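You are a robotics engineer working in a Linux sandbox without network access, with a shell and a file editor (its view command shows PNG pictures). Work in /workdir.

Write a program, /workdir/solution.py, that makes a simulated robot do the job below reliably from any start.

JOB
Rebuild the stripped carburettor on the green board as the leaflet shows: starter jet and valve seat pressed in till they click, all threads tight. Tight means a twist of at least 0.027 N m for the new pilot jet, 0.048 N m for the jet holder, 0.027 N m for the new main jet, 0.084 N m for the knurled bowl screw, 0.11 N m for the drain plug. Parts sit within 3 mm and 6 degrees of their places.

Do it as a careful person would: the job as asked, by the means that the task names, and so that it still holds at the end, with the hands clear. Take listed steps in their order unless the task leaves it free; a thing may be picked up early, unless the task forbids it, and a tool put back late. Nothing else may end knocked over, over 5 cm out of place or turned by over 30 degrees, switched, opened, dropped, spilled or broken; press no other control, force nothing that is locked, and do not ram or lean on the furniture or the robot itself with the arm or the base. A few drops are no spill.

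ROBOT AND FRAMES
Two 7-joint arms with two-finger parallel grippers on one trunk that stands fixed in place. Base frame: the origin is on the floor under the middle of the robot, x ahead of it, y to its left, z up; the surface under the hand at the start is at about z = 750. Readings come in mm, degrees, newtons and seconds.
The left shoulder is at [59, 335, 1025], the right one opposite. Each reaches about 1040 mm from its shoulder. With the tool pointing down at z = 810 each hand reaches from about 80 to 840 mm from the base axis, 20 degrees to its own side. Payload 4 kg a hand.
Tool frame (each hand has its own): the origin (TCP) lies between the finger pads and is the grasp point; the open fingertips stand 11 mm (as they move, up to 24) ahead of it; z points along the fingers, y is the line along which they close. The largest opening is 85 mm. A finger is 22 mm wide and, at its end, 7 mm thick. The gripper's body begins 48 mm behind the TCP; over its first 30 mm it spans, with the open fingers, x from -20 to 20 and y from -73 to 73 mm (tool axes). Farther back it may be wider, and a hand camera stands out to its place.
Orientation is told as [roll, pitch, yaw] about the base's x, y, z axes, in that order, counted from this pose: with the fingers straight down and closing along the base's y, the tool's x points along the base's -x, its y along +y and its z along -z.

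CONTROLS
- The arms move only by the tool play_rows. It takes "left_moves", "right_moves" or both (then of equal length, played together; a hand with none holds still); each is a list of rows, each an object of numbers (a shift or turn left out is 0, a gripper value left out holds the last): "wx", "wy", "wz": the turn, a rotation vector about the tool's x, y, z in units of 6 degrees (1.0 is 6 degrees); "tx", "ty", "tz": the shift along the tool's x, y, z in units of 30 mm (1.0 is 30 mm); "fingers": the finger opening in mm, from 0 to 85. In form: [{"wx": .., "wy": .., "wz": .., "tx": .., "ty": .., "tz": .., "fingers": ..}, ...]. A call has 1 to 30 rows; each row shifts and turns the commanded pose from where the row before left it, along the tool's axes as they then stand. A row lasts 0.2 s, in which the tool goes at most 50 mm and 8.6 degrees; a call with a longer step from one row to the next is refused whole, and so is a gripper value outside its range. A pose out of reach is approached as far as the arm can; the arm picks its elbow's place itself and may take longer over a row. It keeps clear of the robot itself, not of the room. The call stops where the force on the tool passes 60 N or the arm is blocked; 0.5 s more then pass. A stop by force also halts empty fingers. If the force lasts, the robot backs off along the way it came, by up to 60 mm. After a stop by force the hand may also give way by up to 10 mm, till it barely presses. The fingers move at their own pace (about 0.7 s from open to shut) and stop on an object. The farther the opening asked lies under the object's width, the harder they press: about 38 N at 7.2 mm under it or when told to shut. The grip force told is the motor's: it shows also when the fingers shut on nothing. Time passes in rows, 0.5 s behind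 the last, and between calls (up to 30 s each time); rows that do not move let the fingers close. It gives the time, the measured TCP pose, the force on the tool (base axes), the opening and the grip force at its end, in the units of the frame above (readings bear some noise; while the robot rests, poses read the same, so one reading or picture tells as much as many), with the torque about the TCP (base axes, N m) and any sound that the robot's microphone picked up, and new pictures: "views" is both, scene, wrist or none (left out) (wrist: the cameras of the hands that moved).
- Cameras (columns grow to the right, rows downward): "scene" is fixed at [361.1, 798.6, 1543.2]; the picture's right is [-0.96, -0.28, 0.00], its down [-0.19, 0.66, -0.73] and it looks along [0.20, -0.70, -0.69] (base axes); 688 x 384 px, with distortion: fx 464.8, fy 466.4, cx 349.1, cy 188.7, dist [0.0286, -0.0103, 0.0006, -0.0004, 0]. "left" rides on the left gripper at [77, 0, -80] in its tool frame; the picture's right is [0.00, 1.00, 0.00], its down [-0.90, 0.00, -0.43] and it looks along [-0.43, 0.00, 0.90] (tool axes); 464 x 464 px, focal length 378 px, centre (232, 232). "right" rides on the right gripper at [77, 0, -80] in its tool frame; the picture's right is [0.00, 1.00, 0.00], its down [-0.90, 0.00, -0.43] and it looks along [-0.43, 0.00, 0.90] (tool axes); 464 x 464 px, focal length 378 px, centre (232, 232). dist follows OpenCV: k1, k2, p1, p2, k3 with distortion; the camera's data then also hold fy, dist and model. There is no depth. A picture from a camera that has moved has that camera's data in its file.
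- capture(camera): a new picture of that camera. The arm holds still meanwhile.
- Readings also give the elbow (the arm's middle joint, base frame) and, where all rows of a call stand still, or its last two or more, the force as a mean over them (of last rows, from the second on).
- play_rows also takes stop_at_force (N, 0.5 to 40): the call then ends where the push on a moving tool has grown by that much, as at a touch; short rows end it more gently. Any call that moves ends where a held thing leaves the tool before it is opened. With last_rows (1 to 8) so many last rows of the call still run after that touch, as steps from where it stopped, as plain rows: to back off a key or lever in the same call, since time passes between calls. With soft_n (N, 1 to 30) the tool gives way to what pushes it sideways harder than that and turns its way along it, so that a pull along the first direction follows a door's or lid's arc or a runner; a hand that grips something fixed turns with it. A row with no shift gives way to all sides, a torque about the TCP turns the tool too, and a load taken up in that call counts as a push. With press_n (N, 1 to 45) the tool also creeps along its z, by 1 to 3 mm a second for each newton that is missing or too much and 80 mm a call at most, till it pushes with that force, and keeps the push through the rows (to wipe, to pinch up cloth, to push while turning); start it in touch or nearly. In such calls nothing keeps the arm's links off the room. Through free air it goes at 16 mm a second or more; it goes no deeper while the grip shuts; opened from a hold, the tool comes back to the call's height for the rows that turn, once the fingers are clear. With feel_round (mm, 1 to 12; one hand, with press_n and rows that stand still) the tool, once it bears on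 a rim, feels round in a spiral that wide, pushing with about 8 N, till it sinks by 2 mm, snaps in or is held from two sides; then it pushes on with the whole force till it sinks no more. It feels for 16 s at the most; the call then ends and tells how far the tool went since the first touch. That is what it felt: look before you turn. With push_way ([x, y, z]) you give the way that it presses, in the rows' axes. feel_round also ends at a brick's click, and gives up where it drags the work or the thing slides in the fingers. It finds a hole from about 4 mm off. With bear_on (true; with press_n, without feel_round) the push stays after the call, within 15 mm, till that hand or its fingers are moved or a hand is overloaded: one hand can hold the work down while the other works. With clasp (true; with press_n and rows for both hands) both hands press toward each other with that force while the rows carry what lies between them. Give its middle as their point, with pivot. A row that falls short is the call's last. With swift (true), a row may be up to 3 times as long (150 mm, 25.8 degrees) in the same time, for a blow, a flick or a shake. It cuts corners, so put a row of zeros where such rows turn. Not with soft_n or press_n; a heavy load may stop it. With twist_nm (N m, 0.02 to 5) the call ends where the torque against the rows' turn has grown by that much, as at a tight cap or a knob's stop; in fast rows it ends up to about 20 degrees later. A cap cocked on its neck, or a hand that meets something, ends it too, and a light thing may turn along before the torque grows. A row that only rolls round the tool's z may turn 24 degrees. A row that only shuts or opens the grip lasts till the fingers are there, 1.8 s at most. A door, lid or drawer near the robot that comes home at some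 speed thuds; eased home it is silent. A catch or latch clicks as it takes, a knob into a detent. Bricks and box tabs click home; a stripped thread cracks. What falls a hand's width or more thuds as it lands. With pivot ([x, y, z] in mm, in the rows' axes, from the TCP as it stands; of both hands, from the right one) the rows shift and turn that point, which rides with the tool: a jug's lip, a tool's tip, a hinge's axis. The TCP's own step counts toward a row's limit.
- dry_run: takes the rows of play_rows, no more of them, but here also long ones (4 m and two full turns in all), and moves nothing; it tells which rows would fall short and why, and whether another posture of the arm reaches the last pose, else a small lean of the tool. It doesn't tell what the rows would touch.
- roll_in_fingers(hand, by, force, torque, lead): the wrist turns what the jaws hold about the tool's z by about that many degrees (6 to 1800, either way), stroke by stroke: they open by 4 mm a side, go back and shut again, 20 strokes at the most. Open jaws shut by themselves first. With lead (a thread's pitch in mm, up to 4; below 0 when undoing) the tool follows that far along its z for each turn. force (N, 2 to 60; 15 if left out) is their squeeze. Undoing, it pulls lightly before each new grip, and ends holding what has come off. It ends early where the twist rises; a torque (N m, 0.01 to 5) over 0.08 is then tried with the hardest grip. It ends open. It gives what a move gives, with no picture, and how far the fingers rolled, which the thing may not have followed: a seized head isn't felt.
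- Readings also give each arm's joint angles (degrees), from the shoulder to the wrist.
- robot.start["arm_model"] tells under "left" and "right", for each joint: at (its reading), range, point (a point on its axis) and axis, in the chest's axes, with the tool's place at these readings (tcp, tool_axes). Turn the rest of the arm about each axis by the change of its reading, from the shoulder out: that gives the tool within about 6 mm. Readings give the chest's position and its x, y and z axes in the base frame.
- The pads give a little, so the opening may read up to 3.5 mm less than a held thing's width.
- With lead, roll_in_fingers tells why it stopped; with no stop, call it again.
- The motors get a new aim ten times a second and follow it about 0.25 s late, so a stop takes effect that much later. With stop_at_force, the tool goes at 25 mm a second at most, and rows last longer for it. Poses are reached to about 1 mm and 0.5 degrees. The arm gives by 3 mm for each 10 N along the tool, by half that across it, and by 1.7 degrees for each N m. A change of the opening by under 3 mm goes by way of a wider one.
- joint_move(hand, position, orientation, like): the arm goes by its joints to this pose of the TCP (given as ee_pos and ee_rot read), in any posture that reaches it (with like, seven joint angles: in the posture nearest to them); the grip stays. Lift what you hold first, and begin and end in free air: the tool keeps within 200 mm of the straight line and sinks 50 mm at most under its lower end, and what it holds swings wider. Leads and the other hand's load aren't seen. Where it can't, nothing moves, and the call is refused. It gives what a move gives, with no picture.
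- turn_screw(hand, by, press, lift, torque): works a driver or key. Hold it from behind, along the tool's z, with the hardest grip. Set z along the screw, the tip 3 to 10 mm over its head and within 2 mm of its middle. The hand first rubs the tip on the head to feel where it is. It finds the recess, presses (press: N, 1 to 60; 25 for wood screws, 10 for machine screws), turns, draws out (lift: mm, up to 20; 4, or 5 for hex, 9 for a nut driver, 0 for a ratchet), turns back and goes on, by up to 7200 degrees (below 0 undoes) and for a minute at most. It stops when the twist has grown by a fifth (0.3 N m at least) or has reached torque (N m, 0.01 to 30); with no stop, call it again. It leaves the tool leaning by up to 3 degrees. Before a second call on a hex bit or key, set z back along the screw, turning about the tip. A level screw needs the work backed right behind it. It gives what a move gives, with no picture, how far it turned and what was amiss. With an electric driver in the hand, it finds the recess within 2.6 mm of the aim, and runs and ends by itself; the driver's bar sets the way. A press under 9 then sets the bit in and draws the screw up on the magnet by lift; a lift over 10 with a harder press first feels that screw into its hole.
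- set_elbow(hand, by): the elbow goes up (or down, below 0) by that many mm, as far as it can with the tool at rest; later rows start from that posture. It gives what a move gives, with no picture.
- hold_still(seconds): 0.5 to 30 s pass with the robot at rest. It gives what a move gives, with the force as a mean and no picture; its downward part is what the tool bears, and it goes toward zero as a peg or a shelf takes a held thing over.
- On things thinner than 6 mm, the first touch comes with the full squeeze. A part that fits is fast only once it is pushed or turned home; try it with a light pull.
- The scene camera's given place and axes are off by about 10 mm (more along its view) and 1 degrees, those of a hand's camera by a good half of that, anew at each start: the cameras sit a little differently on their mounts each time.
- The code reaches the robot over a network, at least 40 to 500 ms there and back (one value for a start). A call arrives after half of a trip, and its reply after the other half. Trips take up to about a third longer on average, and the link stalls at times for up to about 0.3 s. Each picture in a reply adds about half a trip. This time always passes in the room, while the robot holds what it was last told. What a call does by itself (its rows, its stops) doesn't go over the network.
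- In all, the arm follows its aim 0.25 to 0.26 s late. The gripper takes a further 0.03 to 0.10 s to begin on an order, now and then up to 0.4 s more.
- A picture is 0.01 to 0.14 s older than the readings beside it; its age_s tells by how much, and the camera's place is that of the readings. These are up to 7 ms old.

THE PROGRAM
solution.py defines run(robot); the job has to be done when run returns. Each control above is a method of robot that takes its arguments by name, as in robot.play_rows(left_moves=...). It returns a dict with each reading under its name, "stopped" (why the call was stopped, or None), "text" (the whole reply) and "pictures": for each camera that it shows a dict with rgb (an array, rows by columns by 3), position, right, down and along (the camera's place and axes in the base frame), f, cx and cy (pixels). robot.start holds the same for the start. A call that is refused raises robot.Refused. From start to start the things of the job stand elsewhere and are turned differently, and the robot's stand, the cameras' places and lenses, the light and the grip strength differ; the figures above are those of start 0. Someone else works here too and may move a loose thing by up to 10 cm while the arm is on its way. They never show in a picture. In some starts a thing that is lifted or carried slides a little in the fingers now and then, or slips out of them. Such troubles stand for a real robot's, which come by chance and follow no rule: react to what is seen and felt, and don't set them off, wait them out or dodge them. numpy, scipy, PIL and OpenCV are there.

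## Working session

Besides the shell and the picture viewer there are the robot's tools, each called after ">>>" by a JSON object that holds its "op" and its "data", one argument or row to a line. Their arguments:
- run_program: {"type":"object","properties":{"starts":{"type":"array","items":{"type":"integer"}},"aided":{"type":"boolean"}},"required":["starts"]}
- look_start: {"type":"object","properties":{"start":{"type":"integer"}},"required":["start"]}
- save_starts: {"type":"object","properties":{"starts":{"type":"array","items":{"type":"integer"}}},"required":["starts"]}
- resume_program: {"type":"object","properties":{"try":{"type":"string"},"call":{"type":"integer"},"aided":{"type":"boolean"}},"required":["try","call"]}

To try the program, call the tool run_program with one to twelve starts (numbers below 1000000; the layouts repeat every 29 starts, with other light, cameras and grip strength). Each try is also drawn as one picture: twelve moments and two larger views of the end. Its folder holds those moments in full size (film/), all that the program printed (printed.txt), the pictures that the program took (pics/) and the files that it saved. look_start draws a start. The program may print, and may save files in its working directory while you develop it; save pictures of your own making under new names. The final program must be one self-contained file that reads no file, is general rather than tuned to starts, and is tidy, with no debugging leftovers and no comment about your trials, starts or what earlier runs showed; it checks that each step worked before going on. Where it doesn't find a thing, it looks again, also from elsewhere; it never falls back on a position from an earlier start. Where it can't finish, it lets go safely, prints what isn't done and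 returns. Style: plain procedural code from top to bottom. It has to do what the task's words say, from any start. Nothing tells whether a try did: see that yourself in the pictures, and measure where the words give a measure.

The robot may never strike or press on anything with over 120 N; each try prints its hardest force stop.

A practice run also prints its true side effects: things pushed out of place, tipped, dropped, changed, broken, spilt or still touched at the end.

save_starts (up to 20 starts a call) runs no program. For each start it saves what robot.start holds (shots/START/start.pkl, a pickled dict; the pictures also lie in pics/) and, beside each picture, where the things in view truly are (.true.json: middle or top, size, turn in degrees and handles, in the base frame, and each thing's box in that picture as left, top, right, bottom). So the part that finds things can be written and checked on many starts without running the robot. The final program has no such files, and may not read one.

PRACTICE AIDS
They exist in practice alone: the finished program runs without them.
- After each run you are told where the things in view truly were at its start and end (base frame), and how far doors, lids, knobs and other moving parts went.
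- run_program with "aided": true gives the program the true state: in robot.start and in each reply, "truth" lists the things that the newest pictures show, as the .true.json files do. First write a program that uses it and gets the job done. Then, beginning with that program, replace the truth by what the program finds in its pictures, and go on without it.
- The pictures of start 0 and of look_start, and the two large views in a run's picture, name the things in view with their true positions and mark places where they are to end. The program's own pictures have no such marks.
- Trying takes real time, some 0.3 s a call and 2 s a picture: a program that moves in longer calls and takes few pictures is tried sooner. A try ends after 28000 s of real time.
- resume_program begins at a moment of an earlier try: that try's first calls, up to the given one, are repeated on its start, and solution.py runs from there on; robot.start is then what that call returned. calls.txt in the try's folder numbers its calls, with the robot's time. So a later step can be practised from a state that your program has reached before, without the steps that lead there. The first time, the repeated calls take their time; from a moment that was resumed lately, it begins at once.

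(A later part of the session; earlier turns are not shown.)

```bash
cd /workdir; cat src/50_search.py
```

```text
# ---------------------------------------------------------------- finding the board and the things on it

def green(rgb):
    red, strength, blue = np.moveaxis(rgb + 0.015, -1, 0)
    return (strength > 1.15 * red) & (strength > 0.98 * blue)


def board_from_colour(views):
    """The place where a rectangle of the board's size covers the most green."""
    points = []
    for view in views:
        pixels = np.argwhere(ndimage.binary_opening(green(view["rgb"]), iterations=2))[::3, ::-1]
        points.append(on_level(view, pixels, BOARD_Z))
    points, best = np.vstack(points), (0, None)
    for yaw in np.arange(-20, 20.1, 1.0):
        local = points @ turn(yaw * Z)
        covered, xs, ys = np.histogram2d(local[:, 0], local[:, 1], [np.arange(100, 1100, 4), np.arange(-800, 800, 4)])
        share = cv2.blur((covered > 0).astype(np.float32), (149, 61)) + cv2.blur((covered > 0).astype(np.float32), (153, 65))
        i, j = np.unravel_index(share.argmax(), share.shape)
        if share[i, j] > best[0]:
            best = share[i, j], frame(turn(yaw * Z) @ [xs[i] + 2, ys[j] + 2, BOARD_Z], turn(yaw * Z))
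    return best[1]


def fit_board(views, board):
    """The board's pose and, along with it, finer values for how both cameras sit on their mounts."""
    def sights(values):
        pose, mounts = nudged(board, np.r_[values[:2], 0, 0, 0, values[2]]), dict(zip(HANDS, values[3:].reshape(2, 6)))
        return ([(view, camera(view, mounts[view["hand"]]), BOARD, pose) for view in views]
                + [s for hand, pair in state["calibration"].items() for view in pair for s in finger_sights(view, mounts[hand], view["gap"])])

    guess = np.r_[0, 0, 0, state["mount"]["left"], state["mount"]["right"]]
    values, match = fit_edges(sights, guess, [5, 5, 2] + ([0.3] * 3 + [0.15] * 3) * 2, (9, 5, 3, 2, 1.5))
    state["mount"] = dict(zip(HANDS, values[3:].reshape(2, 6)))
    return nudged(board, np.r_[values[:2], 0, 0, 0, values[2]]), match


def outline_mask(view, solids, grow=0):
    """The pixels that the solids cover."""
    mask, eye = np.zeros(view["rgb"].shape[:2], np.uint8), camera(view)
    for solid in solids:
        if ((solid["corners"] - eye[:3, 3]) @ eye[:3, 2]).min() > 5:
            corners = np.round(8 * project(view, solid["corners"], eye)).astype(np.int32)
            cv2.fillConvexPoly(mask, cv2.convexHull(corners), 1, shift=3)
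    return cv2.dilate(mask, np.ones((2 * grow + 1,) * 2, np.uint8)) > 0


def on_board(points, margin=0.0):
    local = apply(inverse(state["board"]), points)
    return (abs(local[..., :2]) <= np.array([125, 300]) - margin).all(-1)


def on_body(pose):
    return pose[2, 3] > BOARD_Z + 60


def grounded(points):
    """The points, put down on the board or on the bench beside it."""
    points = np.array(points, float)
    points[..., 2] = np.where(on_board(points), BOARD_Z, BENCH_Z)
    return points


def ground_grid(step):
    xs, ys = np.meshgrid(np.arange(-172, 150, step), np.arange(-600, 600, step), indexing="ij")
    return grounded(apply(state["board"], np.stack([xs, ys, 0 * xs], -1)))


def behind_board(points, eye):
    """Which of the points lie so low beside the board that it hides them."""
    share = (BOARD_Z - points[..., 2:]) / (eye[2] - points[..., 2:])
    return (share[..., 0] > 0) & on_board(points + share * (eye - points))


def gathered(views, images, points, solids=()):
    """What each view's image shows at the points; NaN where it is hidden or outside."""
    layers = []
    for view, image in zip(views, images):
        image = np.where(outline_mask(view, view["gripper"], 6) | outline_mask(view, solids, 2), np.nan, image)
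        pixels = project(view, points).astype(np.float32)
        layers.append(cv2.remap(image.astype(np.float32), pixels, None, cv2.INTER_LINEAR, borderValue=np.nan))
    return np.array(layers)


def summits(score, size):
    """The indices of the score's local maxima, best first."""
    tops = np.argwhere((score == ndimage.maximum_filter(score, size)) & (score > 0.01))
    return sorted(map(tuple, tops), key=lambda top: -score[top])


def standing_out(view):
    """How much each pixel differs from its surroundings."""
    around = cv2.medianBlur(np.uint8(255 * view["smooth"]), 31) / 255
    difference = view["smooth"] - around
    hue = difference - difference.mean(2, keepdims=True)
    return abs(difference.mean(2)) + 3 * np.linalg.norm(hue, axis=2)


def peaks(views, heights, size, solids):
    """Places where the views agree that something of about this size stands out at one of the heights, best first."""
    grid = ground_grid(1.5)
    for view in views:
        if "standing out" not in view:
            view["standing out"] = np.sqrt(np.minimum(standing_out(view), 0.25))
    maps = []
    for height in heights:
        layers = gathered(views, [view["standing out"] for view in views], grid + height * Z, solids)
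        count = np.isfinite(layers).sum(0)
        agreed = ((np.nansum(layers, 0) + 0.05) / (count + 0.5)) ** 2
        agreed = cv2.GaussianBlur(agreed.astype(np.float32), (0, 0), size / 1.5 / 5)
        sides = [np.roll(agreed, np.round(size / 1.5 * np.array([np.cos(a), np.sin(a)])).astype(int), (0, 1))
                 for a in np.arange(12) * np.pi / 6]
        maps.append(agreed - np.max([np.minimum(a, b) for a, b in zip(sides, sides[6:])], 0))
    score, level = np.max(maps, 0), np.argmax(maps, 0)
    return [grid[top] + heights[level[top]] * Z for top in summits(score, size)]


def redness(view):
    """How much redder than its surroundings each pixel is; brass and wood do not count."""
    if "redness" not in view:
        r, g, b = np.moveaxis(view["smooth"], -1, 0)
        red = np.maximum(r - g - 0.7 * np.maximum(g - b, 0), 0) / (r + g + 0.2)
        view["redness"] = np.minimum(cv2.morphologyEx(red, cv2.MORPH_TOPHAT, np.ones((15, 15), np.uint8)), 0.12)
    return view["redness"]


def seen_around(view, image, feet, offsets, solids):
    """What the image shows at offsets from these points: toward the eye, aside and up."""
    eye = camera(view)[:3, 3]
    toward = (eye - feet) * [1, 1, 0] / np.linalg.norm((eye - feet)[..., :2], axis=-1, keepdims=True)
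    aside = np.cross(Z, toward)
    points = np.vstack([feet + a * toward + b * aside + z * Z for a, b, z in offsets])
    return np.split(np.where(behind_board(points, eye), np.nan, gathered([view], [image], points, solids)[0]), len(offsets))


def needle_likeness(views, feet, solids):
    """How much the views look like the needle standing at these points: a bright top, an even, dark stem and a red tip."""
    total, weight = 0.0, 0.7
    for view in views:
        grey, way = np.log(view["smooth"].mean(2) + 0.08), camera(view)[:3, 3] - feet
        top = np.mean(seen_around(view, grey, feet, [(0, -1.5, 14.3), (0, 1.5, 14.3)], solids), 0)
        around = np.max(seen_around(view, grey, feet, [(0, -4.8, 14), (0, 4.8, 14), (-5, 0, 14)], solids), 0)
        upper, lower, *beside = seen_around(view, grey, feet, [(2.4, 0, 9), (2.4, 0, 5), (2.4, -4.8, 7), (2.4, 4.8, 7)], solids)
        tip = seen_around(view, redness(view), feet, [(2.2, 0, 2)], solids)[0]
        cues = np.array([np.clip(top - around, -0.3, 0.3), np.clip(top - upper, -0.3, 0.3), 5 * tip,
                         np.clip(np.min(beside, 0) - (upper + lower) / 2, -0.2, 0.2), -2 * np.minimum(abs(upper - lower), 0.3)])
        shares = np.isfinite(cues) * np.clip(4 * np.hypot(way[..., 0], way[..., 1]) / way[..., 2] - 0.5, 0, 1)
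        shares[0] = np.isfinite(cues[0])
        total, weight = total + shares * np.nan_to_num(cues), weight + shares
    return (total / weight).sum(0)


def red_tip(views, points, solids):
    """How much the views agree that a small red thing is at these points."""
    layers = [seen_around(view, redness(view), points, [(0, 0, 0)], solids)[0] for view in views]
    return np.nansum(layers, 0) / (np.isfinite(layers).sum(0) + 0.7)


def needle_spots(views, level, toppled, solids):
    """Places where the needle may stand or, if it is toppled, places around its red tip; best first."""
    grid = ground_grid(1.25) + level * Z
    if not toppled:
        return [grid[top] + 8 * Z for top in summits(needle_likeness(views, grid, solids), 7)]
    tips = [grid[top] + 2.5 * Z for top in summits(cv2.GaussianBlur(red_tip(views, grid + 2.5 * Z, solids), (0, 0), 1), 9)]
    return [tip + [x, y, 0] for tip in tips for x, y in [(0, 0), *ring(12, sides=6)]]


@cache
def corners_of(name):
    return np.vstack([solid["corners"] for solid in SHAPES[name]["solids"]])


@cache
def middle_of(name):
    return (corners_of(name).min(0) + corners_of(name).max(0)) / 2


@cache
def size_of(name):
    return float(np.linalg.norm(corners_of(name) - middle_of(name), axis=1).max())


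def length_of(name):
    return float(corners_of(name)[:, 2].max())


def centre(name, pose):
    return apply(pose, middle_of(name))


def resting(name, rotation, spot, floor):
    """The part's pose when it rests on this floor with its middle over the spot."""
    position = spot - rotation @ middle_of(name)
    return frame([*position[:2], floor - (corners_of(name) @ rotation[2]).min()], rotation)


@cache
def lying(name):
    """The rotation with which the part comes to rest on its side."""
    corners = corners_of(name) - middle_of(name)
    return max((turn(angle * X) for angle in range(78, 103)), key=lambda rotation: (corners @ rotation[2]).min())


def floors_near(spot, slack, solids):
    """The heights of what lies under and around the spot: the bench, the board or the tops of solids."""
    points = grounded([spot + [x, y, 0] for x, y in product(np.linspace(-slack, slack, 5), repeat=2)])
    for solid in near_line(solids, spot, spot - 50 * Z, 1.5 * slack):
        top = solid["corners"][:, 2].max()
        over = outside(solid, points * [1, 1, 0] + (top - 0.5) * Z) < 0
        points[over & (points[:, 2] < top) & (top < spot[2] + 2), 2] = top
    return [floor for floor in np.unique(points[:, 2].round(1)) if floor > spot[2] - 65]


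def ways_to_rest(name, spot, toppled, solids):
    """Poses that the part may have near this spot, each with how far it may be off: its usual ones, or toppled ones."""
    slack = size_of(name)
    floors = floors_near(spot, slack / 2 + 2, solids)
    spins = [turn(spin * Z) for spin in np.arange(0, SYMMETRY.get(name, 1), 15 if slack > 20 else 20)]
    headings, flat, askew = [turn(spin * Z) for spin in range(0, 360, 20)], [], []
    if name in SCREWS and toppled:
        askew = [(way @ turn(tilt * X), floor) for way in headings for tilt in (70, 78, 98, 107) for floor in floors[:1]]
    elif name in SCREWS:
        flat = [way @ lying(name) for way in headings]
    elif not toppled:
        return [(resting(name, spin, spot, floor), [2, 2, 0.2, 0.01, 0.01, 10 if name in SYMMETRY else 0.01])
                for floor in floors for spin in spins]
    else:
        beyond = abs(apply(inverse(state["board"]), spot)[:2]) - [125, 300]
        if abs(beyond.max()) < 1.2 * slack and BENCH_Z > spot[2] - 65:
            edge_way = state["board"][:3, 1 - beyond.argmax()]
            askew = [(turn(tilt * edge_way) @ spin, BENCH_Z) for tilt in (-22, -11, 11, 22) for spin in spins]
        if name in LARGE or name in THIN:
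            askew += [(spin, floor + 3) for spin in spins for floor in floors]
        else:
            flat = [way @ lying(name) for way in headings]
            flat += [spin @ turn(180 * X) for spin in spins if name in (*BRASS, "drain plug")]
    return ([(resting(name, rotation, spot, floor), [2, 2, 1.5, 6, 6, 10]) for rotation, floor in askew]
            + [(resting(name, rotation, spot, floor), [2, 2, 0.15, 1.5, 1.5, 10]) for rotation in flat for floor in floors])


def showing(views, spot, others, most=4):
    """The views that show this spot best."""
    clear = [view for view in views if in_picture(view, project(view, spot), 12) and not behind_board(spot + 4 * Z, camera(view)[:3, 3])
             and not hidden(spot[None] + 1.5 * Z, camera(view)[:3, 3], view["gripper"] + others, 2).any()]
    return sorted(clear, key=lambda view: np.linalg.norm(project(view, spot) - view["centre"]))[:most]


def colour_at(views, points):
    return np.mean([sample(view["rgb"], project(view, points)[None])[0] for view in views], (0, 1))


def brassy(views, spot, least=0.1):
    red, _, blue = colour_at(views, spot + np.array(list(product((-1.5, 0, 1.5), repeat=3)))) + 0.02
    return (red - blue) / (red + blue) > least


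def colour_merit(views, name, pose, others):
    """The jets and the seat are of brass, the washer and the needle's tip are red, and the gasket is green."""
    if name in THIN:
        lines = [(view, apply(pose, shown_edges(view, THIN[name], pose, others + view["gripper"])[:, :3])) for view in views]
        rgb = np.vstack([[[0, 0, 0]]] + [sample(view["rgb"], project(view, line)[None])[0] for view, line in lines if len(line)])
        return float(np.mean(green(rgb) if name == "gasket" else rgb[:, 0] > 1.25 * rgb[:, 1]) - 1) / 2
    if name in BRASS:
        return 0.0 if brassy(views, centre(name, pose)) else -0.2
    if name != NEEDLE or (on_body(pose) and pose[2, 2] > 0.8):
        return 0.0
    red = float(red_tip(views, apply(pose, [[[x, y, 2] for x, y in ring(3, sides=6)]]), others).max())
    if pose[2, 2] < 0.8:
        return min(10 * red, 0.6) - 0.45
    if pose[2, 2] < 0.99:
        return 2 * red
    likeness = needle_likeness(views, pose[:3, 3] + [list(product((-1, 0, 1), (-1, 0, 1), (0,)))], others).max()
    return float(likeness - 0.22) / 2 - 0.15 * brassy(views, centre(name, pose), 0.23)


def refine(views, name, pose, spread, others):
    """Fit a part that is within a few mm of this pose. Returns a merit between 0 and 1, and its pose."""
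    reaches = (8, 5, 3, 2, 1.5) if size_of(name) > 20 else (3, 2, 1.5)
    hiding = others + solids_at(SLAB, state["board"]) * (name == NEEDLE)
    pose, match = fit_pose(views, SHAPES[name], pose, spread, reaches, hiding)
    agreement = slide_pose(views, SHAPES[name], pose, 0, 1, 0.8, hiding, 400)[1]
    return (match + agreement) / 2 + colour_merit(views, name, pose, others), pose


def recognise(views, name, spots, radius, toppled, others):
    """Guesses at the part's pose near these spots, at most one for each."""
    step, blur = (3.0, 2.5) if size_of(name) > 20 else (1.0, 0.8)
    tries = []
    for spot in spots:
        near = showing(views, spot, others)
        slid = [(*slide_pose(near, SHAPES[name], pose, radius, step, blur, (), 80), spread)
                for pose, spread in ways_to_rest(name, spot, toppled, others) if near]
        tries += [(near, sorted(slid, key=lambda t: -t[1]))] if slid else []
    guesses = []
    for near, slid in sorted(tries, key=lambda t: -t[1][0][1])[:None if name == NEEDLE else 6]:
        best = slid[:1 if len(spots) > 30 and name != NEEDLE else 4]
        merit, pose = max((refine(near, name, pose, spread, others) for pose, _, spread in best), key=lambda fit: fit[0])
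        merit -= 0.0 if not toppled else 0.03 if pose[2, 2] > 0.8 else 0.1 if name == "jet baffle" else 0.04
        merit -= 0.05 * max(BENCH_Z - 1 - apply(pose, corners_of(name))[:, 2].min(), 0) * (name not in LARGE)
        merit -= 0.06 * min(sum(np.linalg.norm(centre(name, pose) - spot) < 5 for spot in state["empty"]), 3)
        if merit > 0.26 and len(showing(views, centre(name, pose), others)) >= min(2, len(views)):
            guesses.append({"name": name, "pose": pose, "merit": merit})
    return guesses


def same_place(guess, other):
    way = centre(guess["name"], guess["pose"]) - centre(other["name"], other["pose"])
    return np.linalg.norm(way[:2]) < max(size_of(guess["name"]), size_of(other["name"])) / 2 + 2


def likeliest(guesses):
    """One guess for each part, the best ones first, and no two in one place."""
    chosen = {}
    for guess in sorted(guesses, key=lambda guess: -guess["merit"]):
        if guess["name"] not in chosen and not any(same_place(guess, other) for other in chosen.values()):
            chosen[guess["name"]] = guess
    return chosen


def search(views, names, others, level=0.0, around=None):
    """Add guesses at where these parts are: standing, and toppled if that fits poorly. The level counts from the ground."""
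    def wanted(spot):
        if around is None:
            return -430 < apply(inverse(state["board"]), spot)[1] < 450
        return np.linalg.norm((spot - around)[:2]) < (70 if level > 60 else 160)

    found, hiding = {}, [solid for solid in others if not level or solid["corners"][:, 2].max() > BOARD_Z + level + 35]
    for toppled, name in product((False, True), names):
        chosen = likeliest(state["guesses"])
        if name in chosen and chosen[name]["merit"] > 0.52:
            continue
        if name == NEEDLE:
            spots, radius, count = needle_spots(views, level, toppled, hiding), 1.5, 35 if toppled else 60
        else:
            heights, size, radius, count = SIGHTING[name]
            spots = found[size] = found.get(size) or peaks(views, np.add(heights, level), size, hiding)
        sure = [solid for guess in chosen.values() if guess["merit"] > 0.52 for solid in solids_at(SHAPES[guess["name"]], guess["pose"])]
        free = [spot for spot in list(filter(wanted, spots))[:count] if all(outside(solid, spot) > 1 for solid in sure)
                and (near := showing(views, spot, others)) and (name not in BRASS or brassy(near, spot))]
        state["guesses"] += recognise(views, name, free, radius + 2 * toppled, toppled, others)


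def body_from_survey(views, shape):
    """The body's stand lies in a large patch of the board that no view shows green."""
    grid = ground_grid(2.0)
    seen_green = np.nansum(gathered(views, [green(view["rgb"]) for view in views], grid + 8 * Z), 0) > 0.5
    covered = ndimage.binary_closing(~seen_green & on_board(grid, 3), iterations=2)
    patches, count = ndimage.label(ndimage.binary_opening(covered, np.hypot(*np.ogrid[-12:13, -12:13]) <= 12))
    tries = []
    for patch in range(1, count + 1):
        place = grid[patches == patch].mean(0)
        near = showing(views, place + DECK * Z, [], 5)
        tries += [(*slide_pose(near, shape, frame(place, turn(yaw * Z)), 44, 3, 3.0), near) for yaw in range(0, 360, 6)]
    fits = [fit_pose(near, shape, pose, [4, 4, 0.1, 0.01, 0.01, 4], (9, 6, 4, 2, 1.5))
            for pose, _, near in sorted(tries, key=lambda t: -t[1])[:4]]
    return max(fits, key=lambda fit: fit[1], default=(None, 0.0))
```

```bash
cd /workdir; cat src/80_handle.py
```

```text
# ---------------------------------------------------------------- taking and putting

def advance(hand, way, distance, force=5.0):
    """Go this far along the way, the last of it slowly. Returns whether something was touched."""
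    local, quick = tool(hand)[:3, :3].T @ way, int(max(distance - 8, 0) // 3)
    slow = int((distance - 3 * quick) // 1.2) + 1
    return play(hand, [row(3 * local)] * quick + [row((distance - 3 * quick) / slow * local)] * slow, stop_at_force=force)


def rise(hand, height):
    move(hand, leaned(hand, shifted(tool(hand), height * Z)))


def has_hold(way):
    """Whether the fingers squeeze something as wide as the part. A slim part may also be held by its shank."""
    least = way["width"] - 5 if way["width"] > 15 else 1.5
    return least < opening(way["hand"]) < way["gap"] - 3 and state["now"][way["hand"] + "_grip_force"] > 2


def see_grip(view, spread, slides=(0,)):
    """Find how the held part sits in the fingers: within the spread of where it was taken, or slid down from there."""
    name, taken = state["held"]["name"], state["held"]["taken"]
    if not has_hold(state["held"]):
        raise Trouble("it has slipped out of the fingers")
    local = dict(view, nominal=inverse(view["tool"]) @ view["nominal"], mount=None,
                 gripper=solids_at(blocks(*finger_blocks(view["gap"])), np.eye(4)))
    pivot = frame(apply(inverse(taken), (fingertip(view["gap"]) - 4) * Z))
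    shape, fits = placed(SHAPES[name], inverse(pivot)), []
    for slide in slides:
        start = shifted(taken @ pivot, -slide * view["tool"][2, :3])
        pose, match = fit_pose([local], shape, start, [*spread, 0.4, 2, 0.5], (4, 3, 2, 1.5))
        fits.append((match - 0.04 * (slide > 0), pose @ inverse(pivot)))
    match, pose = max(fits, key=lambda fit: fit[0])
    if match > 0.25:
        straight = size_of(name) < 20 and angle_between(pose[:3, 2], taken[:3, 2]) < 4
        state["held"]["grip"] = frame(pose[:3, 3], taken[:3, :3]) if straight else pose


def take(way):
    """Go down from above the part, grip it and lift it."""
    hand, name, goal = way["hand"], way["name"], way["pick"]
    origin, up, width = goal @ way["grip"], unit(way["lift"]), way["width"]
    if not advance(hand, -up, 24, 7):
        settle(hand, goal, 0.6)
    elif (tool(hand) - goal)[:3, 3] @ up > 2.5:
        raise Trouble("the fingers met something on their way down")
    flat = name in THIN and lowest_tip(inverse(way["grip"]), width) > 0
    if flat:
        set_fingers(hand, width + 7)
        advance(hand, -up, 5, 2)
        set_fingers(hand, width + 3.5)
    set_fingers(hand, width - 4.5 if flat or name == "copper washer" else 0)
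    forget(name, origin)
    if not has_hold(way):
        state["lost"] = centre(name, origin)
        state["empty"].append(state["lost"])
        raise Trouble("the fingers did not get it")
    view = look(hand)
    grip = shifted(way["grip"], (inverse(view["tool"]) @ goal)[:3, 3] * [1, 0, 1])
    state["held"] = dict(way, taken=grip, grip=grip, origin=origin)
    see_grip(view, [1, 0.5, 0.3 if abs(goal[2, 2]) > 0.98 else 1.0])
    state["held"]["taken"] = state["held"]["grip"]
    move(hand, shifted(goal, way["lift"]))


def pick_up(name, planner):
    """Find the part and take it by the planner's way. A last look tells whether it was moved in the meantime."""
    doubted = np.zeros((4, 4))
    for _ in range(4):
        pose = find(name)
        way = planner(pose)
        if way is None:
            raise Trouble(f"there is no way to get at the {name}")
        hand, above = way["hand"], shifted(way["pick"], 25 * unit(way["lift"]))
        travel(hand, above, way["gap"])
        settle(hand, above, 0.7)
        merit, _ = refine([look(hand)], name, pose, [1, 1, 0.3, 1, 1, 1], fixtures() + loose_solids(name))
        if merit > 0.3 or np.linalg.norm((pose - doubted)[:3, 3]) < 3:
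            take(way)
            return way
        doubted = pose
    raise Trouble(f"the {name} does not stay in its place")


def release(hand):
    """Open the fingers and take them up. If something hems them in, they open a little higher."""
    gap, shut, state["held"] = state["held"]["gap"], opening(hand), None
    set_fingers(hand, gap - 1.5)
    for _ in range(5):
        if opening(hand) < shut + 1.5:
            rise(hand, 2)
            set_fingers(hand, gap + 2)
    rise(hand, 25)


def put_down(hand, target):
    name, lift = state["held"]["name"], lift_of(state["held"]["name"], target)
    above = leaned(hand, shifted(target @ inverse(state["held"]["grip"]), lift))
    travel(hand, above)
    settle(hand, above, 0.7)
    advance(hand, -unit(lift), np.linalg.norm(lift) + 4)
    pose = target if name in RACKED else tool(hand) @ state["held"]["grip"]
    release(hand)
    remember(name, pose)


def let_go():
    """Put back what the hand holds, or note where it was lost; then take the hand up."""
    hand, held = state["busy"], state["held"]
    if hand:
        call("hold_still", seconds=1.0)
        if held and has_hold(held):
            put_down(hand, held["origin"])
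        elif held:
            state["lost"] = centre(held["name"], tool(hand) @ held["grip"])
            if np.linalg.norm((state["lost"] - centre(held["name"], held["origin"]))[:2]) < 30:
                remember(held["name"], held["origin"])
        state["held"] = None
        if state["now"][hand + "_grip_force"] > 2:
            set_fingers(hand, opening(hand) + 7)
        move(hand, *way_up(hand, tool(hand), opening(hand)))


def carry_body(way):
    """Take the body by its flange and carry it along the way, just over the board."""
    options = []
    for hand, hold in product(HANDS, spins(frame((DECK - 12 + fingertip(62)) * Z, TOOL_DOWN), 180)):
        poses = [pose @ hold for pose in (state["body"], *way)]
        turns = np.array([wrist_turn(hand, pose) for pose in poses])
        if abs(turns - 180).max() < 166 and abs(np.diff(turns)).max() < 90:
            options.append((max(stretch(hand, pose) for pose in poses), hand, [leaned(hand, pose) for pose in poses]))
    if not options:
        raise Trouble("the wrist cannot turn the body that far")
    _, hand, poses = min(options, key=lambda option: option[0])
    travel(hand, leaned(hand, shifted(poses[0], 40 * Z)), 85)
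    move(hand, shifted(poses[0], 15 * Z))
    if advance(hand, -Z, 15, 7):
        raise Trouble("the fingers met something beside the body's flange")
    settle(hand, poses[0], 1.0)
    set_fingers(hand, 0)
    if not 56 < opening(hand) < 66:
        raise Trouble("the fingers did not get the body's flange")
    move(hand, *[shifted(pose, 8 * Z) for pose in poses], poses[-1], step=12)
    set_fingers(hand, 80)
    rise(hand, 45)
    state["body"] = way[-1]
    look_at_body()


def make_room():
    """Bring the body to where the hands can work on it and get at the parts around it."""
    for _ in range(5):
        if workable(state["body"], 4) and not crowded(state["body"]):
            return
        way, blockers = plan_body_move()
        if way is None:
            return
        for name in blockers:
            relay = pick_up(name, lambda pose: plan_relay(name, pose, way))
            put_down(relay["hand"], relay["target"])
        if not blockers:
            carry_body(way)


def fetch(name):
    """Take the part so that it can be fitted, by way of other spots if it stands badly for that."""
    for _ in range(6):
        way = pick_up(name, lambda pose: plan_fitting(name, pose) or plan_relay(name, pose))
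        if on_body(way["target"]):
            return way
        put_down(way["hand"], way["target"])
    raise Trouble("it could not be stood up")


# ---------------------------------------------------------------- fitting

def insert(way):
    """Bring the held part over its place, correct by what the camera shows, and feel it in."""
    hand, name, held = way["hand"], way["name"], state["held"]
    _, mouth, inside, lowest, _ = PLACES[name]
    spin = (inverse(state["body"] @ home(name)) @ way["target"])[:3, :3]
    stages = [mouth + 3, *[inside + 5] * (mouth - inside > 17), lowest - 2]

    def goal(foot, aside=(0, 0)):
        return state["body"] @ home(name, foot) @ frame((*aside, 0), spin) @ inverse(held["grip"])

    travel(hand, leaned(hand, goal(mouth + 20)))
    for attempt, aside in enumerate([(0, 0)] * 4 + [*ring(1.6, sides=4), (0, 0), *ring(3, sides=5)]):
        view = look(hand)
        see_grip(view, [0.3, 0.5, 0.7], (0, 2, 4, 6))
        refit_body([view], None, solids_at(SHAPES[name], view["tool"] @ held["grip"]))
        move(hand, goal(mouth + 3, aside))
        for start, end in zip(stages, stages[1:]):
            settle(hand, goal(start, aside), 0.4)
            if advance(hand, -way_out(name), start - end, 12 if name == COLLAR else 5):
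                break
        reached = inverse(state["body"] @ home(name, 0)) @ tool(hand)
        x, y, foot = (reached @ held["grip"])[:3, 3]
        if name == "gasket":
            foot = min(foot, lowest_tip(reached, opening(hand)) + 2.5)
        if foot < inside and (np.hypot(x, y) < 0.9 or inside < mouth - 1 or attempt > 2) and has_hold(held):
            return
        move(hand, goal(mouth + 6, aside), step=10)
    raise Trouble("it does not go in")


def press_on(name, force):
    """Press on the part's top with the shut fingertips. Returns whether they met it at the right height."""
    top, solids = state["body"] @ home(name) @ frame(length_of(name) * Z), obstacles(name)
    options = [(cost + abs(x) / 20 + abs(y) / 5 + (hand != state["busy"]), hand, pose)
               for x, y in product((0, -3, 3, -6, 6), (0, -2, 2))
               for hand, (cost, pose) in best_poses([spun @ frame((x, y, fingertip(0) - 0.5), TOOL_DOWN) for spun in spins(top, 15)],
                                                    (0,), solids, 20 * Z).items()]
    if not options:
        raise Trouble(f"there is no room to press on the {name}")
    _, hand, pose = min(options, key=lambda option: option[0])
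    travel(hand, shifted(pose, 20 * Z), 0)
    settle(hand, shifted(pose, 9 * Z), 0.6)
    advance(hand, -Z, 10, 3)
    play(hand, [row()] * 8, press_n=force)
    height = tool(hand)[2, 3] - pose[2, 3]
    rise(hand, 25)
    return -2 < height < 3


def press_home(name):
    """Press the part, harder each time, till it is down."""
    return any(press_on(name, force) for force in (8, 14, 22))


def press_again():
    """A pop tells that a pressed part has come out of its catch. The valve seat can be pressed through its needle."""
    fitted = state["fitted"]
    names = [NEEDLE if NEEDLE in fitted else "valve seat"] * ("twin float" not in fitted) + ["starter jet"]
    for force, name in product((10, 14, 18), names):
        if state["unlatched"] > 0 and name in fitted and "float bowl" not in fitted:
            press_on(name, force)
    if state["unlatched"] > 0:
        print("A pressed part may not be in its catch.")


def stroke(hand, name, sweep, pivot, twist):
    """Shut the fingers and turn the part, following its thread. Returns the degrees turned and whether the twist rose."""
    count, before = int(np.ceil(sweep / (8 if pivot else 23.5))), present_wrist_turn(hand)
    rows = [row(THREADS[name][0] * sweep / 360 / count * Z, sweep / count * Z)] * count
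    options = {key: value for key, value in (("pivot", pivot), ("twist_nm", twist)) if value}
    stopped = play(hand, [row(fingers=0)] + rows, **options)
    return before - present_wrist_turn(hand), stopped


def turning_pose(hand, name, foot):
    """The tool's pose for turning the part: midway through a short stroke, or at the start of a long one."""
    axis, offset = state["body"] @ home(name, foot), GRIPS[name][2]
    if not offset:
        return min((spun @ upright_hold(name, 0, 0) for spun in spins(axis, 5)), key=lambda pose: abs(wrist_turn(hand, pose) - 340))
    poses = [spun @ upright_hold(name, 0, side) for spun, side in zip(spins(axis, 180), (offset, -offset))]
    return min((pose for pose in poses if abs(wrist_turn(hand, pose) - 180) < 125),
               key=lambda pose: abs(wrist_turn(hand, pose) - present_wrist_turn(hand)))


def short_stroke(hand, name, pose, twist):
    """Grip anew and turn the part by as much as its neighbours leave room for."""
    axis, gap = (state["body"] @ home(name))[:3, 3], open_width(name) - 1
    if abs(wrap(yaw_of(pose) - yaw_of(tool(hand)))) > 45:
        set_fingers(hand, gap)
        rise(hand, 25)
        move(hand, shifted(pose, 25 * Z))
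        settle(hand, shifted(pose, 25 * Z))
    move(hand, pose, turned(pose, 33 * Z, axis), first=[row(fingers=gap)])
    settle(hand, turned(pose, 33 * Z, axis), 0.8)
    return stroke(hand, name, 66, [*map(float, apply(inverse(pose), axis)[:2]), 0.0], twist)


def long_stroke(hand, name, point, twist):
    """Open, roll the wrist back by whole sixths of a turn, grip anew at this point and turn the part."""
    back = 60 * max((345 - present_wrist_turn(hand)) // 60, 0)
    count = int(np.ceil(back / 23.5))
    play(hand, [row(fingers=open_width(name) - 1)] + [row(rotation=-back / max(count, 1) * Z)] * count)
    settle(hand, frame(point, pointing_down(yaw_of(tool(hand)))), 0.8)
    return stroke(hand, name, min(300, present_wrist_turn(hand) - 12), None, twist)


def screw_home(name):
    """Turn the part stroke by stroke. Returns whether it is tight: the twist has stopped strokes in a row early."""
    final, (pitch, degrees, twist), offset = PLACES[name][-1], THREADS[name], GRIPS[name][2]
    hand, early, aside = state["busy"], 0, np.zeros(3)
    if state["held"]:
        pivot, state["held"] = [*map(float, state["held"]["grip"][:2, 3]), 0.0], None
        state["turned"], _ = stroke(hand, name, min(24 if offset else 230, present_wrist_turn(hand) - 12), pivot, None)
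    else:
        hand = min(HANDS, key=lambda other: stretch(other, turning_pose(other, name, final)) > ARM_REACH - 4 or 0.5 * (other != hand))
        pose = turning_pose(hand, name, final + 5)
        travel(hand, leaned(hand, shifted(pose, 20 * Z)), open_width(name) - 1)
        settle(hand, leaned(hand, shifted(pose, 20 * Z)))
        if advance(hand, -Z, 19, 5):
            rise(hand, 25)
            return False
        move(hand, pose)
    tight, most = False, max(state["turned"], degrees) + 900
    while not tight and state["turned"] < most:
        to_go = degrees - state["turned"]
        pose = turning_pose(hand, name, final + max(pitch * to_go / 360 - 0.5, 0.4))
        limit = twist if to_go > -300 else 0.75 * twist
        if offset:
            done, stopped = short_stroke(hand, name, pose, limit if to_go < 350 else None)
        else:
            done, stopped = long_stroke(hand, name, pose[:3, 3] + aside, limit)
            pull = np.array(state["now"][hand + "_contact_force"]) * [1, 1, 0]
            aside += 0.2 * pull * (1 - 3 / max(np.linalg.norm(pull), 3))
        if opening(hand) < GRIPS[name][0] / 2:
            break
        state["turned"] += done
        early = (early + 1 if done < 50 else 1) if stopped else 0
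        tight = early >= (2 if to_go - done < 100 else 5)
    set_fingers(hand, open_width(name) - 1)
    rise(hand, 25)
    return tight


def see_fitted(name):
    """Look at the part's place. Returns the merit of the best fit there and that pose."""
    large = size_of(name) > 24 and name not in SCREWS
    top = apply(state["body"] @ home(name), length_of(name) * Z)
    views = look_closely(top[None], [] if large else fixtures(name), 200 if large else 165)
    refit_body(views, name, solids_at(SHAPES[name], state["body"] @ home(name)))
    return fit_at_place(views, name)


def fit_at_place(views, name):
    final, large = PLACES[name][-1], size_of(name) > 24 and name not in SCREWS
    spread, others = [1.5, 1.5, 1.5, 3, 3, 3] if large else [0.5, 0.5, 1.5, 1, 1, 15], solids_at(assembly(name), state["body"])
    tries = [spun for higher in (0, 2.5, 5) for spun in spins(state["body"] @ home(name, final + higher), 20)
             [:3 if SYMMETRY.get(name) == 60 else 1]]
    tries += [pose @ frame((x, y, 0)) for pose in tries[1:] for x, y in ring(6, sides=4) if large]
    return max((refine(views, name, pose, spread, others) for pose in tries), key=lambda fit: fit[0])


def check_fitted(name):
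    """Whether the part is seen at home. If it is missing, or lies askew and cannot be driven home, it counts as loose again."""
    merit, pose = see_fitted(name)
    miss = inverse(state["body"] @ home(name)) @ pose
    if merit > 0.3 and np.linalg.norm(miss[:3, 3]) < 2.5 and angle_between(miss[:3, 2], Z) < 5:
        state["fitted"][name] = home(name) @ frame(miss[:3, 3] * [1, 1, 0], turn(yaw_of(miss) * Z))
        return True
    if merit <= 0.3 or name not in (*THREADS, *PRESSED):
        del state["fitted"][name]
        state["lost"] = pose[:3, 3]
        if merit > 0.3:
            remember(name, pose, [1, 1, 1, 3, 3, 3])
    return False


def recover(name):
    """After a trouble: free the hand, find the body again, and see whether a part that was lost has dropped into its place."""
    let_go()
    try:
        look_at_body()
    except Trouble:
        find_body()
    place = (state["body"] @ home(name))[:3, 3]
    if state["lost"] is not None and np.linalg.norm((state["lost"] - place)[:2]) < 20 and see_fitted(name)[0] > 0.45:
        state["fitted"][name], state["turned"], state["lost"] = home(name), 0.0, None


def fit_part(name):
    """Fit the part and check it. Returns whether it is home."""
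    troubled, state["unlatched"], state["lost"] = False, int(name in PRESSED), None
    for _ in range(12):
        try:
            if troubled:
                recover(name)
            if (troubled or not state["fitted"]) and "drain plug" not in state["fitted"]:
                make_room()
            troubled = False
            if name not in state["fitted"]:
                insert(fetch(name))
                state["fitted"][name], state["turned"] = home(name), 0.0
                if name in SCREWS or name not in THREADS:
                    release(state["busy"])
            firm = press_home(name) if name in PRESSED else screw_home(name) if name in THREADS else True
            if check_fitted(name) and firm:
                press_again()
                return True
            print(f"The {name} is not home yet.")
        except Trouble as trouble:
            print(f"Trouble with the {name}: {trouble}.")
            troubled = True
    return False


def take_stock():
    """Find the board, the body and the loose parts. The racks tell where the others stand."""
    views = find_body()
    for name, pose in RACKED.items():
        remember(name, state["board"] @ pose)
    search(views, [name for name in (*SIGHTING, NEEDLE) if name not in RACKED], fixtures() + loose_solids())


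def run(robot):
    begin(robot)
    to_do = list(PLACES)
    try:
        state["board"] = board_from_colour([make_view(robot.start["pictures"][hand], hand, tool(hand), opening(hand))
                                            for hand in HANDS])
        park("right")
        state["busy"] = "left"
        take_stock()
        while to_do and fit_part(to_do[0]):
            to_do.pop(0)
    except Trouble as trouble:
        print(f"Giving up: {trouble}.")
    try:
        let_go()
        if state["busy"]:
            park(state["busy"])
    except Trouble as trouble:
        print(f"The hand could not be taken aside: {trouble}.")
    print("Not fitted: " + ", ".join(to_do) + "." if to_do else "The carburettor is rebuilt.")
```

```bash
cd /workdir; cat src/60_travel.py src/40_world.py
```

```text
# ---------------------------------------------------------------- what stands where, and ways around it

def assembly(apart_from=None):
    """The body with those of the fitted parts that can be seen."""
    names = list(state["fitted"])
    names = names[names.index("float bowl"):] if "float bowl" in names else names
    return joined(BODY, *[placed(SHAPES[name], state["fitted"][name]) for name in names if name != apart_from])


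def fixtures(apart_from=None):
    body = solids_at(assembly(apart_from), state["body"]) if state["body"] is not None else []
    return solids_at(RACKS, state["board"]) + body


def loose_solids(apart_from=None):
    return [solid for name, guess in likeliest(state["guesses"]).items() if name != apart_from
            for solid in solids_at(SHAPES[name], guess["pose"])]


def obstacles(apart_from=None):
    return solids_at(joined(SLAB, SURROUNDINGS), state["board"]) + fixtures(apart_from) + loose_solids(apart_from)


def raised(hand, pose):
    """The pose, lifted till the hand and its load are above everything on the board."""
    corners = [block_solid(*block)["corners"] for block in gripper_blocks(0)]
    if state["held"]:
        corners.append(apply(state["held"]["grip"], corners_of(state["held"]["name"])))
    return leaned(hand, shifted(pose, max(SAFE_Z - apply(pose, np.vstack(corners))[:, 2].min(), 0) * Z))


def way_up(hand, pose, gap):
    """Poses that lead from this one to above everything: straight up, or first back along the tool from under the body."""
    body = solids_at(BODY, state["body"]) if state["body"] is not None and pose[2, 3] < BOARD_Z + DECK else []
    for back in (0, 25, 50, 75):
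        start = pose @ frame(-back * Z)
        if all(clearance(shifted(start, rise * Z), gap, body) > 0.3 for rise in range(12, 100, 12)):
            return [start] * (back > 0) + [raised(hand, start)]
    return [raised(hand, pose)]


def travel(hand, goal, fingers=None):
    """Go to the goal: straight if the hand is empty and the way is clear, else up, across and down."""
    if state["busy"] not in (None, hand):
        park(state["busy"])
    state["busy"] = hand
    gaps, solids = (opening(hand), fingers or opening(hand)), obstacles()
    if not state["held"] and all(clearance(pose, gap, solids) > 8 for pose in way_through(hand, [goal], 25) for gap in gaps):
        move(hand, goal, fingers=fingers)
    else:
        move(hand, *way_up(hand, tool(hand), gaps[0]))
        move(hand, *way_up(hand, goal, gaps[1])[::-1], goal, fingers=fingers)


def park(hand):
    """Take the hand aside, and the arm back to its plain posture if it has strayed from that."""
    place = np.array([400.0, 540.0 * SIDE[hand], 1010.0])
    yaw = heading(place - state["shoulder"][hand]) + 90 * SIDE[hand]
    move(hand, *way_up(hand, tool(hand), opening(hand)))
    joints = np.array(state["now"][hand + "_joint angles"])
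    if joints[1] > 0 and joints[5] > 0 and abs(joints[[0, 2, 4]]).max() < 100:
        move(hand, frame(place, pointing_down(yaw)))
    else:
        move(hand, leaned(hand, shifted(tool(hand), 60 * Z)))
        call("joint_move", hand=hand, position=place.tolist(), orientation=[0.0, 0.0, wrap(yaw)],
             like=[-30.0, 20.0, 0.0, 90.0, 0.0, 70.0, 90.0])
    state["busy"] = None


# ---------------------------------------------------------------- looking

def calibrate(hand, view):
    """Find how the camera sits on the hand, from this view and one with the fingers nearly shut."""
    set_fingers(hand, 20)
    pair = [view, look(hand)]
    mount, match = mount_from_fingers(pair)
    if match > 0.7:
        state["mount"][hand], state["calibration"][hand] = mount, pair


def survey(distance=300, around=None):
    """Pictures of the board and the bench beside it, or of the part of them around a point."""
    views, inset = [], 0.6 * (300 - distance)
    for hand in sorted(HANDS, key=lambda hand: hand != state["busy"]):
        ys = SIDE[hand] * np.arange(0.185 * distance, 420, 0.385 * distance)
        for x, y, far in [(-inset, y, False) for y in ys[::-1]] + [(inset - 30, y, True) for y in ys]:
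            point = apply(state["board"], [x, y, 0])
            if around is not None and abs(point[1] - around[1]) > 140:
                continue
            yaw = 180 if far else SIDE[hand] * max(0, SIDE[hand] * heading(point - state["shoulder"][hand]) + 22)
            solids, poses = obstacles(), [aimed(hand, point, yaw, d) for d in range(distance, 301, 20)]
            travel(hand, next((pose for pose in poses if clearance(pose, 85, solids) > 12), poses[-1]), 85)
            views.append(look(hand))
            if hand not in state["calibration"] and abs(y) < 200:
                calibrate(hand, views[-1])
    return views


def look_closely(points, hiding, distance=165):
    """Two pictures of the points, from two sides, past the solids that could hide them; none if there is no free sight."""
    point, solids, hand = points.mean(0), obstacles(), state["busy"]
    if hand is None or stretch(hand, frame(point + 70 * Z, TOOL_DOWN)) > ARM_REACH + (30 if point[2] > 830 else -30):
        hand = nearest_hand(point)
    azimuth, present = heading(point - state["shoulder"][hand]), present_wrist_turn(hand)
    hiding = [solid for solid in hiding if outside(solid, points).min() > 0.5]
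    for farther, lean in product((0, 35, 85, 135), (0, 20)):
        poses = {u: aimed(hand, point, azimuth + u, distance + farther, lean) for u in range(30, 331, 20)}
        good = [u for u, pose in poses.items() if reachable(hand, pose) and clearance(pose, 85, solids) > 10
                and not hidden(points, apply(pose, CAMERA_PLACE), hiding, 0).any()]
        pairs = [(0.3 * abs(a - present) + abs(abs(a - b) - 80), a, b) for a, b in product(good, good) if abs(a - b) >= 40]
        if pairs:
            views = []
            for u in min(pairs)[1:]:
                travel(hand, poses[u], 85)
                views.append(look(hand))
            return views
    return []


def find_body():
    for distance in (300, 260):
        views = survey(distance)
        state["board"], _ = fit_board(views, board_from_colour(views))
        pose, match = body_from_survey(views, assembly())
        if match > 0.28:
            state["body"] = pose
            return views
    raise Trouble("the carburettor's body was not found")


def refit_body(views, apart_from=None, others=()):
    """Refine the body's pose; it is taken to have been pushed only if that fits clearly better."""
    shape, starts = assembly(apart_from), [state["body"]]
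    stayed = fit_pose(views, shape, state["body"], [0.5, 0.5, 0.1, 0.02, 0.02, 0.5], (2.5, 1.5, 1.5), others)
    if stayed[1] < 0.45:
        slid = [slide_pose(views, shape, state["body"] @ frame(rotation=turn(spin * Z)), 22, 2, 2.5, others)
                for spin in range(-24, 25, 3)]
        starts += [pose for pose, _ in sorted(slid, key=lambda fit: -fit[1])[:2]]
    pushed = max((fit_pose(views, shape, pose, [3, 3, 0.1, 0.02, 0.02, 3], (8, 5, 3, 2, 1.5), others) for pose in starts),
                 key=lambda fit: fit[1])
    pose, match = pushed if pushed[1] > stayed[1] + 0.05 else stayed
    if match < 0.25:
        raise Trouble("the body is not seen where it was")
    state["body"] = pose


def look_at_body():
    views = look_closely(apply(state["body"], [[0, 0, DECK + 20]]), [], 200)
    refit_body(views)
    return views


def unfitted():
    return [name for name in PLACES if name not in state["fitted"]]


def forget(name, pose):
    """Drop all guesses at the place where this part is thought to be."""
    state["guesses"] = [guess for guess in state["guesses"] if not same_place(guess, {"name": name, "pose": pose})]


def remember(name, pose, spread=None):
    """Note where the part should be. With a spread, or on its rack, a close look also tries this very pose."""
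    if name in RACKED and np.linalg.norm((pose - state["board"] @ RACKED[name])[:3, 3]) < 8:
        spread = RACK_SPREAD
    state["guesses"].append({"name": name, "pose": pose, "merit": 1.0, "known": spread})


def inspect(guess):
    """Replace the guesses at this place by what a close look shows there."""
    name, pose = guess["name"], guess["pose"]
    spot, large = centre(name, pose), size_of(name) > 20
    forget(name, pose)
    hiding = fixtures() + loose_solids() + solids_at(SLAB, state["board"])
    state["guesses"].append(guess)
    points = spot + np.outer((10, 25) if large else (0, 4), Z)
    try:
        views = look_closely(apply(pose, [22 * Z, 54 * Z]) if name in SCREWS else points, hiding, 200 if large else 165)
    finally:
        forget(name, pose)
    others, found = fixtures(), []
    if views and guess.get("known"):
        pose = slide_pose(views, SHAPES[name], pose, 8, 1, 1.5, others)[0]
        merit, pose = refine(views, name, pose, guess["known"], others)
        found.append({"name": name, "pose": pose, "merit": merit + 0.3 * (merit > 0.3), "known": guess["known"]})
    kinds = [name] if large or name in RACKED else [kind for kind in unfitted() if kind not in RACKED and kind not in LARGE]
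    for toppled in (False, True):
        if not any(guess["merit"] > 0.55 for guess in found):
            found += [guess for kind in kinds for guess in recognise(views, kind, [spot], 9 if large else 6, toppled, others)]
    state["guesses"] += [dict(guess, close=True) for guess in found if guess["merit"] > (0.43 if guess["name"] in SCREWS else 0.34)]


def searches(around):
    """Views to search, with the levels and the point to search around: near that point first, then everywhere."""
    yield [], (), None
    if around is not None:
        yield survey(240, around), (0, 10), around
        if np.linalg.norm((around - state["body"][:3, 3])[:2]) < 150:
            yield look_at_body(), (DECK + 41 * ("float bowl" in state["fitted"]),), state["body"][:3, 3]
    for distance, levels in ((300, (0,)), (200, (0, 10))):
        views = survey(distance)
        yield views, levels, None
        for bench_end in apply(state["board"], [(-40, -540, 0), (-40, 540, 0)]):
            yield views, (0,), bench_end


def find(name):
    """The part's pose from a close look. If it is not where it was thought to be, search again, wider and closer."""
    last, around = likeliest(state["guesses"]).get(name), state["lost"]
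    if around is None and last and last["merit"] > 0.45:
        around = centre(name, last["pose"])
    for guess in state["guesses"]:
        guess["close"] = False
    for views, levels, point in searches(around):
        for level in levels:
            search(views, [name], fixtures(), level, point)
        for _ in range(6):
            guess = likeliest(state["guesses"]).get(name)
            if guess is None:
                break
            if guess.get("close"):
                state["lost"] = None
                return guess["pose"]
            inspect(guess)
    state["lost"] = (state["body"] @ home(name))[:3, 3]
    raise Trouble("it was not found")


# ---------------------------------------------------------------- room for the gripper

def gripper_blocks(gap):
    """The whole hand in the tool frame: fingers, body, wrist, camera and its housing."""
    return finger_blocks(gap) + [(-20, 20, -73, 73, -78, -48), (-46, 46, -46, 46, -300, -78),
                                 (60, 100, -20, 20, -112, -70), (0, 78, -46, 46, -190, -150)]


def separation(solid, others):
    """How far a convex solid stands from the nearest of the others, at the least; below 0 they overlap."""
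    def beyond(a, b):
        return ((b["corners"] @ a["planes"][:, :3].T).min(0) - a["planes"][:, 3]).max()

    return min((max(beyond(solid, other), beyond(other, solid)) for other in others), default=np.inf)


def clearance(pose, gap, solids):
    """How far the hand stands from the nearest of the solids, at the least."""
    corners = np.array([block_solid(*block)["corners"] for block in gripper_blocks(gap)])
    low, high, placed_corners = corners.min(1), corners.max(1), apply(pose, corners)
    to_tool, least = inverse(pose), np.inf
    for solid in solids:
        local = apply(to_tool, solid["corners"])
        apart = np.maximum(local.min(0) - high, low - local.max(0)).max(1)
        if apart.min() < least:
            planes = solid["planes"]
            apart = np.maximum(apart, ((placed_corners @ planes[:, :3].T).min(1) - planes[:, 3]).max(1))
            least = min(least, apart.min())
    return float(least)


def aimed(hand, point, yaw, distance, lean=0.0):
    """The tool pose from which the hand's camera looks at the point."""
    axes = pointing_down(yaw, lean)
    return leaned(hand, frame(point - axes @ (CAMERA_PLACE + distance * CAMERA_AXES[:, 2]), axes), point)
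```

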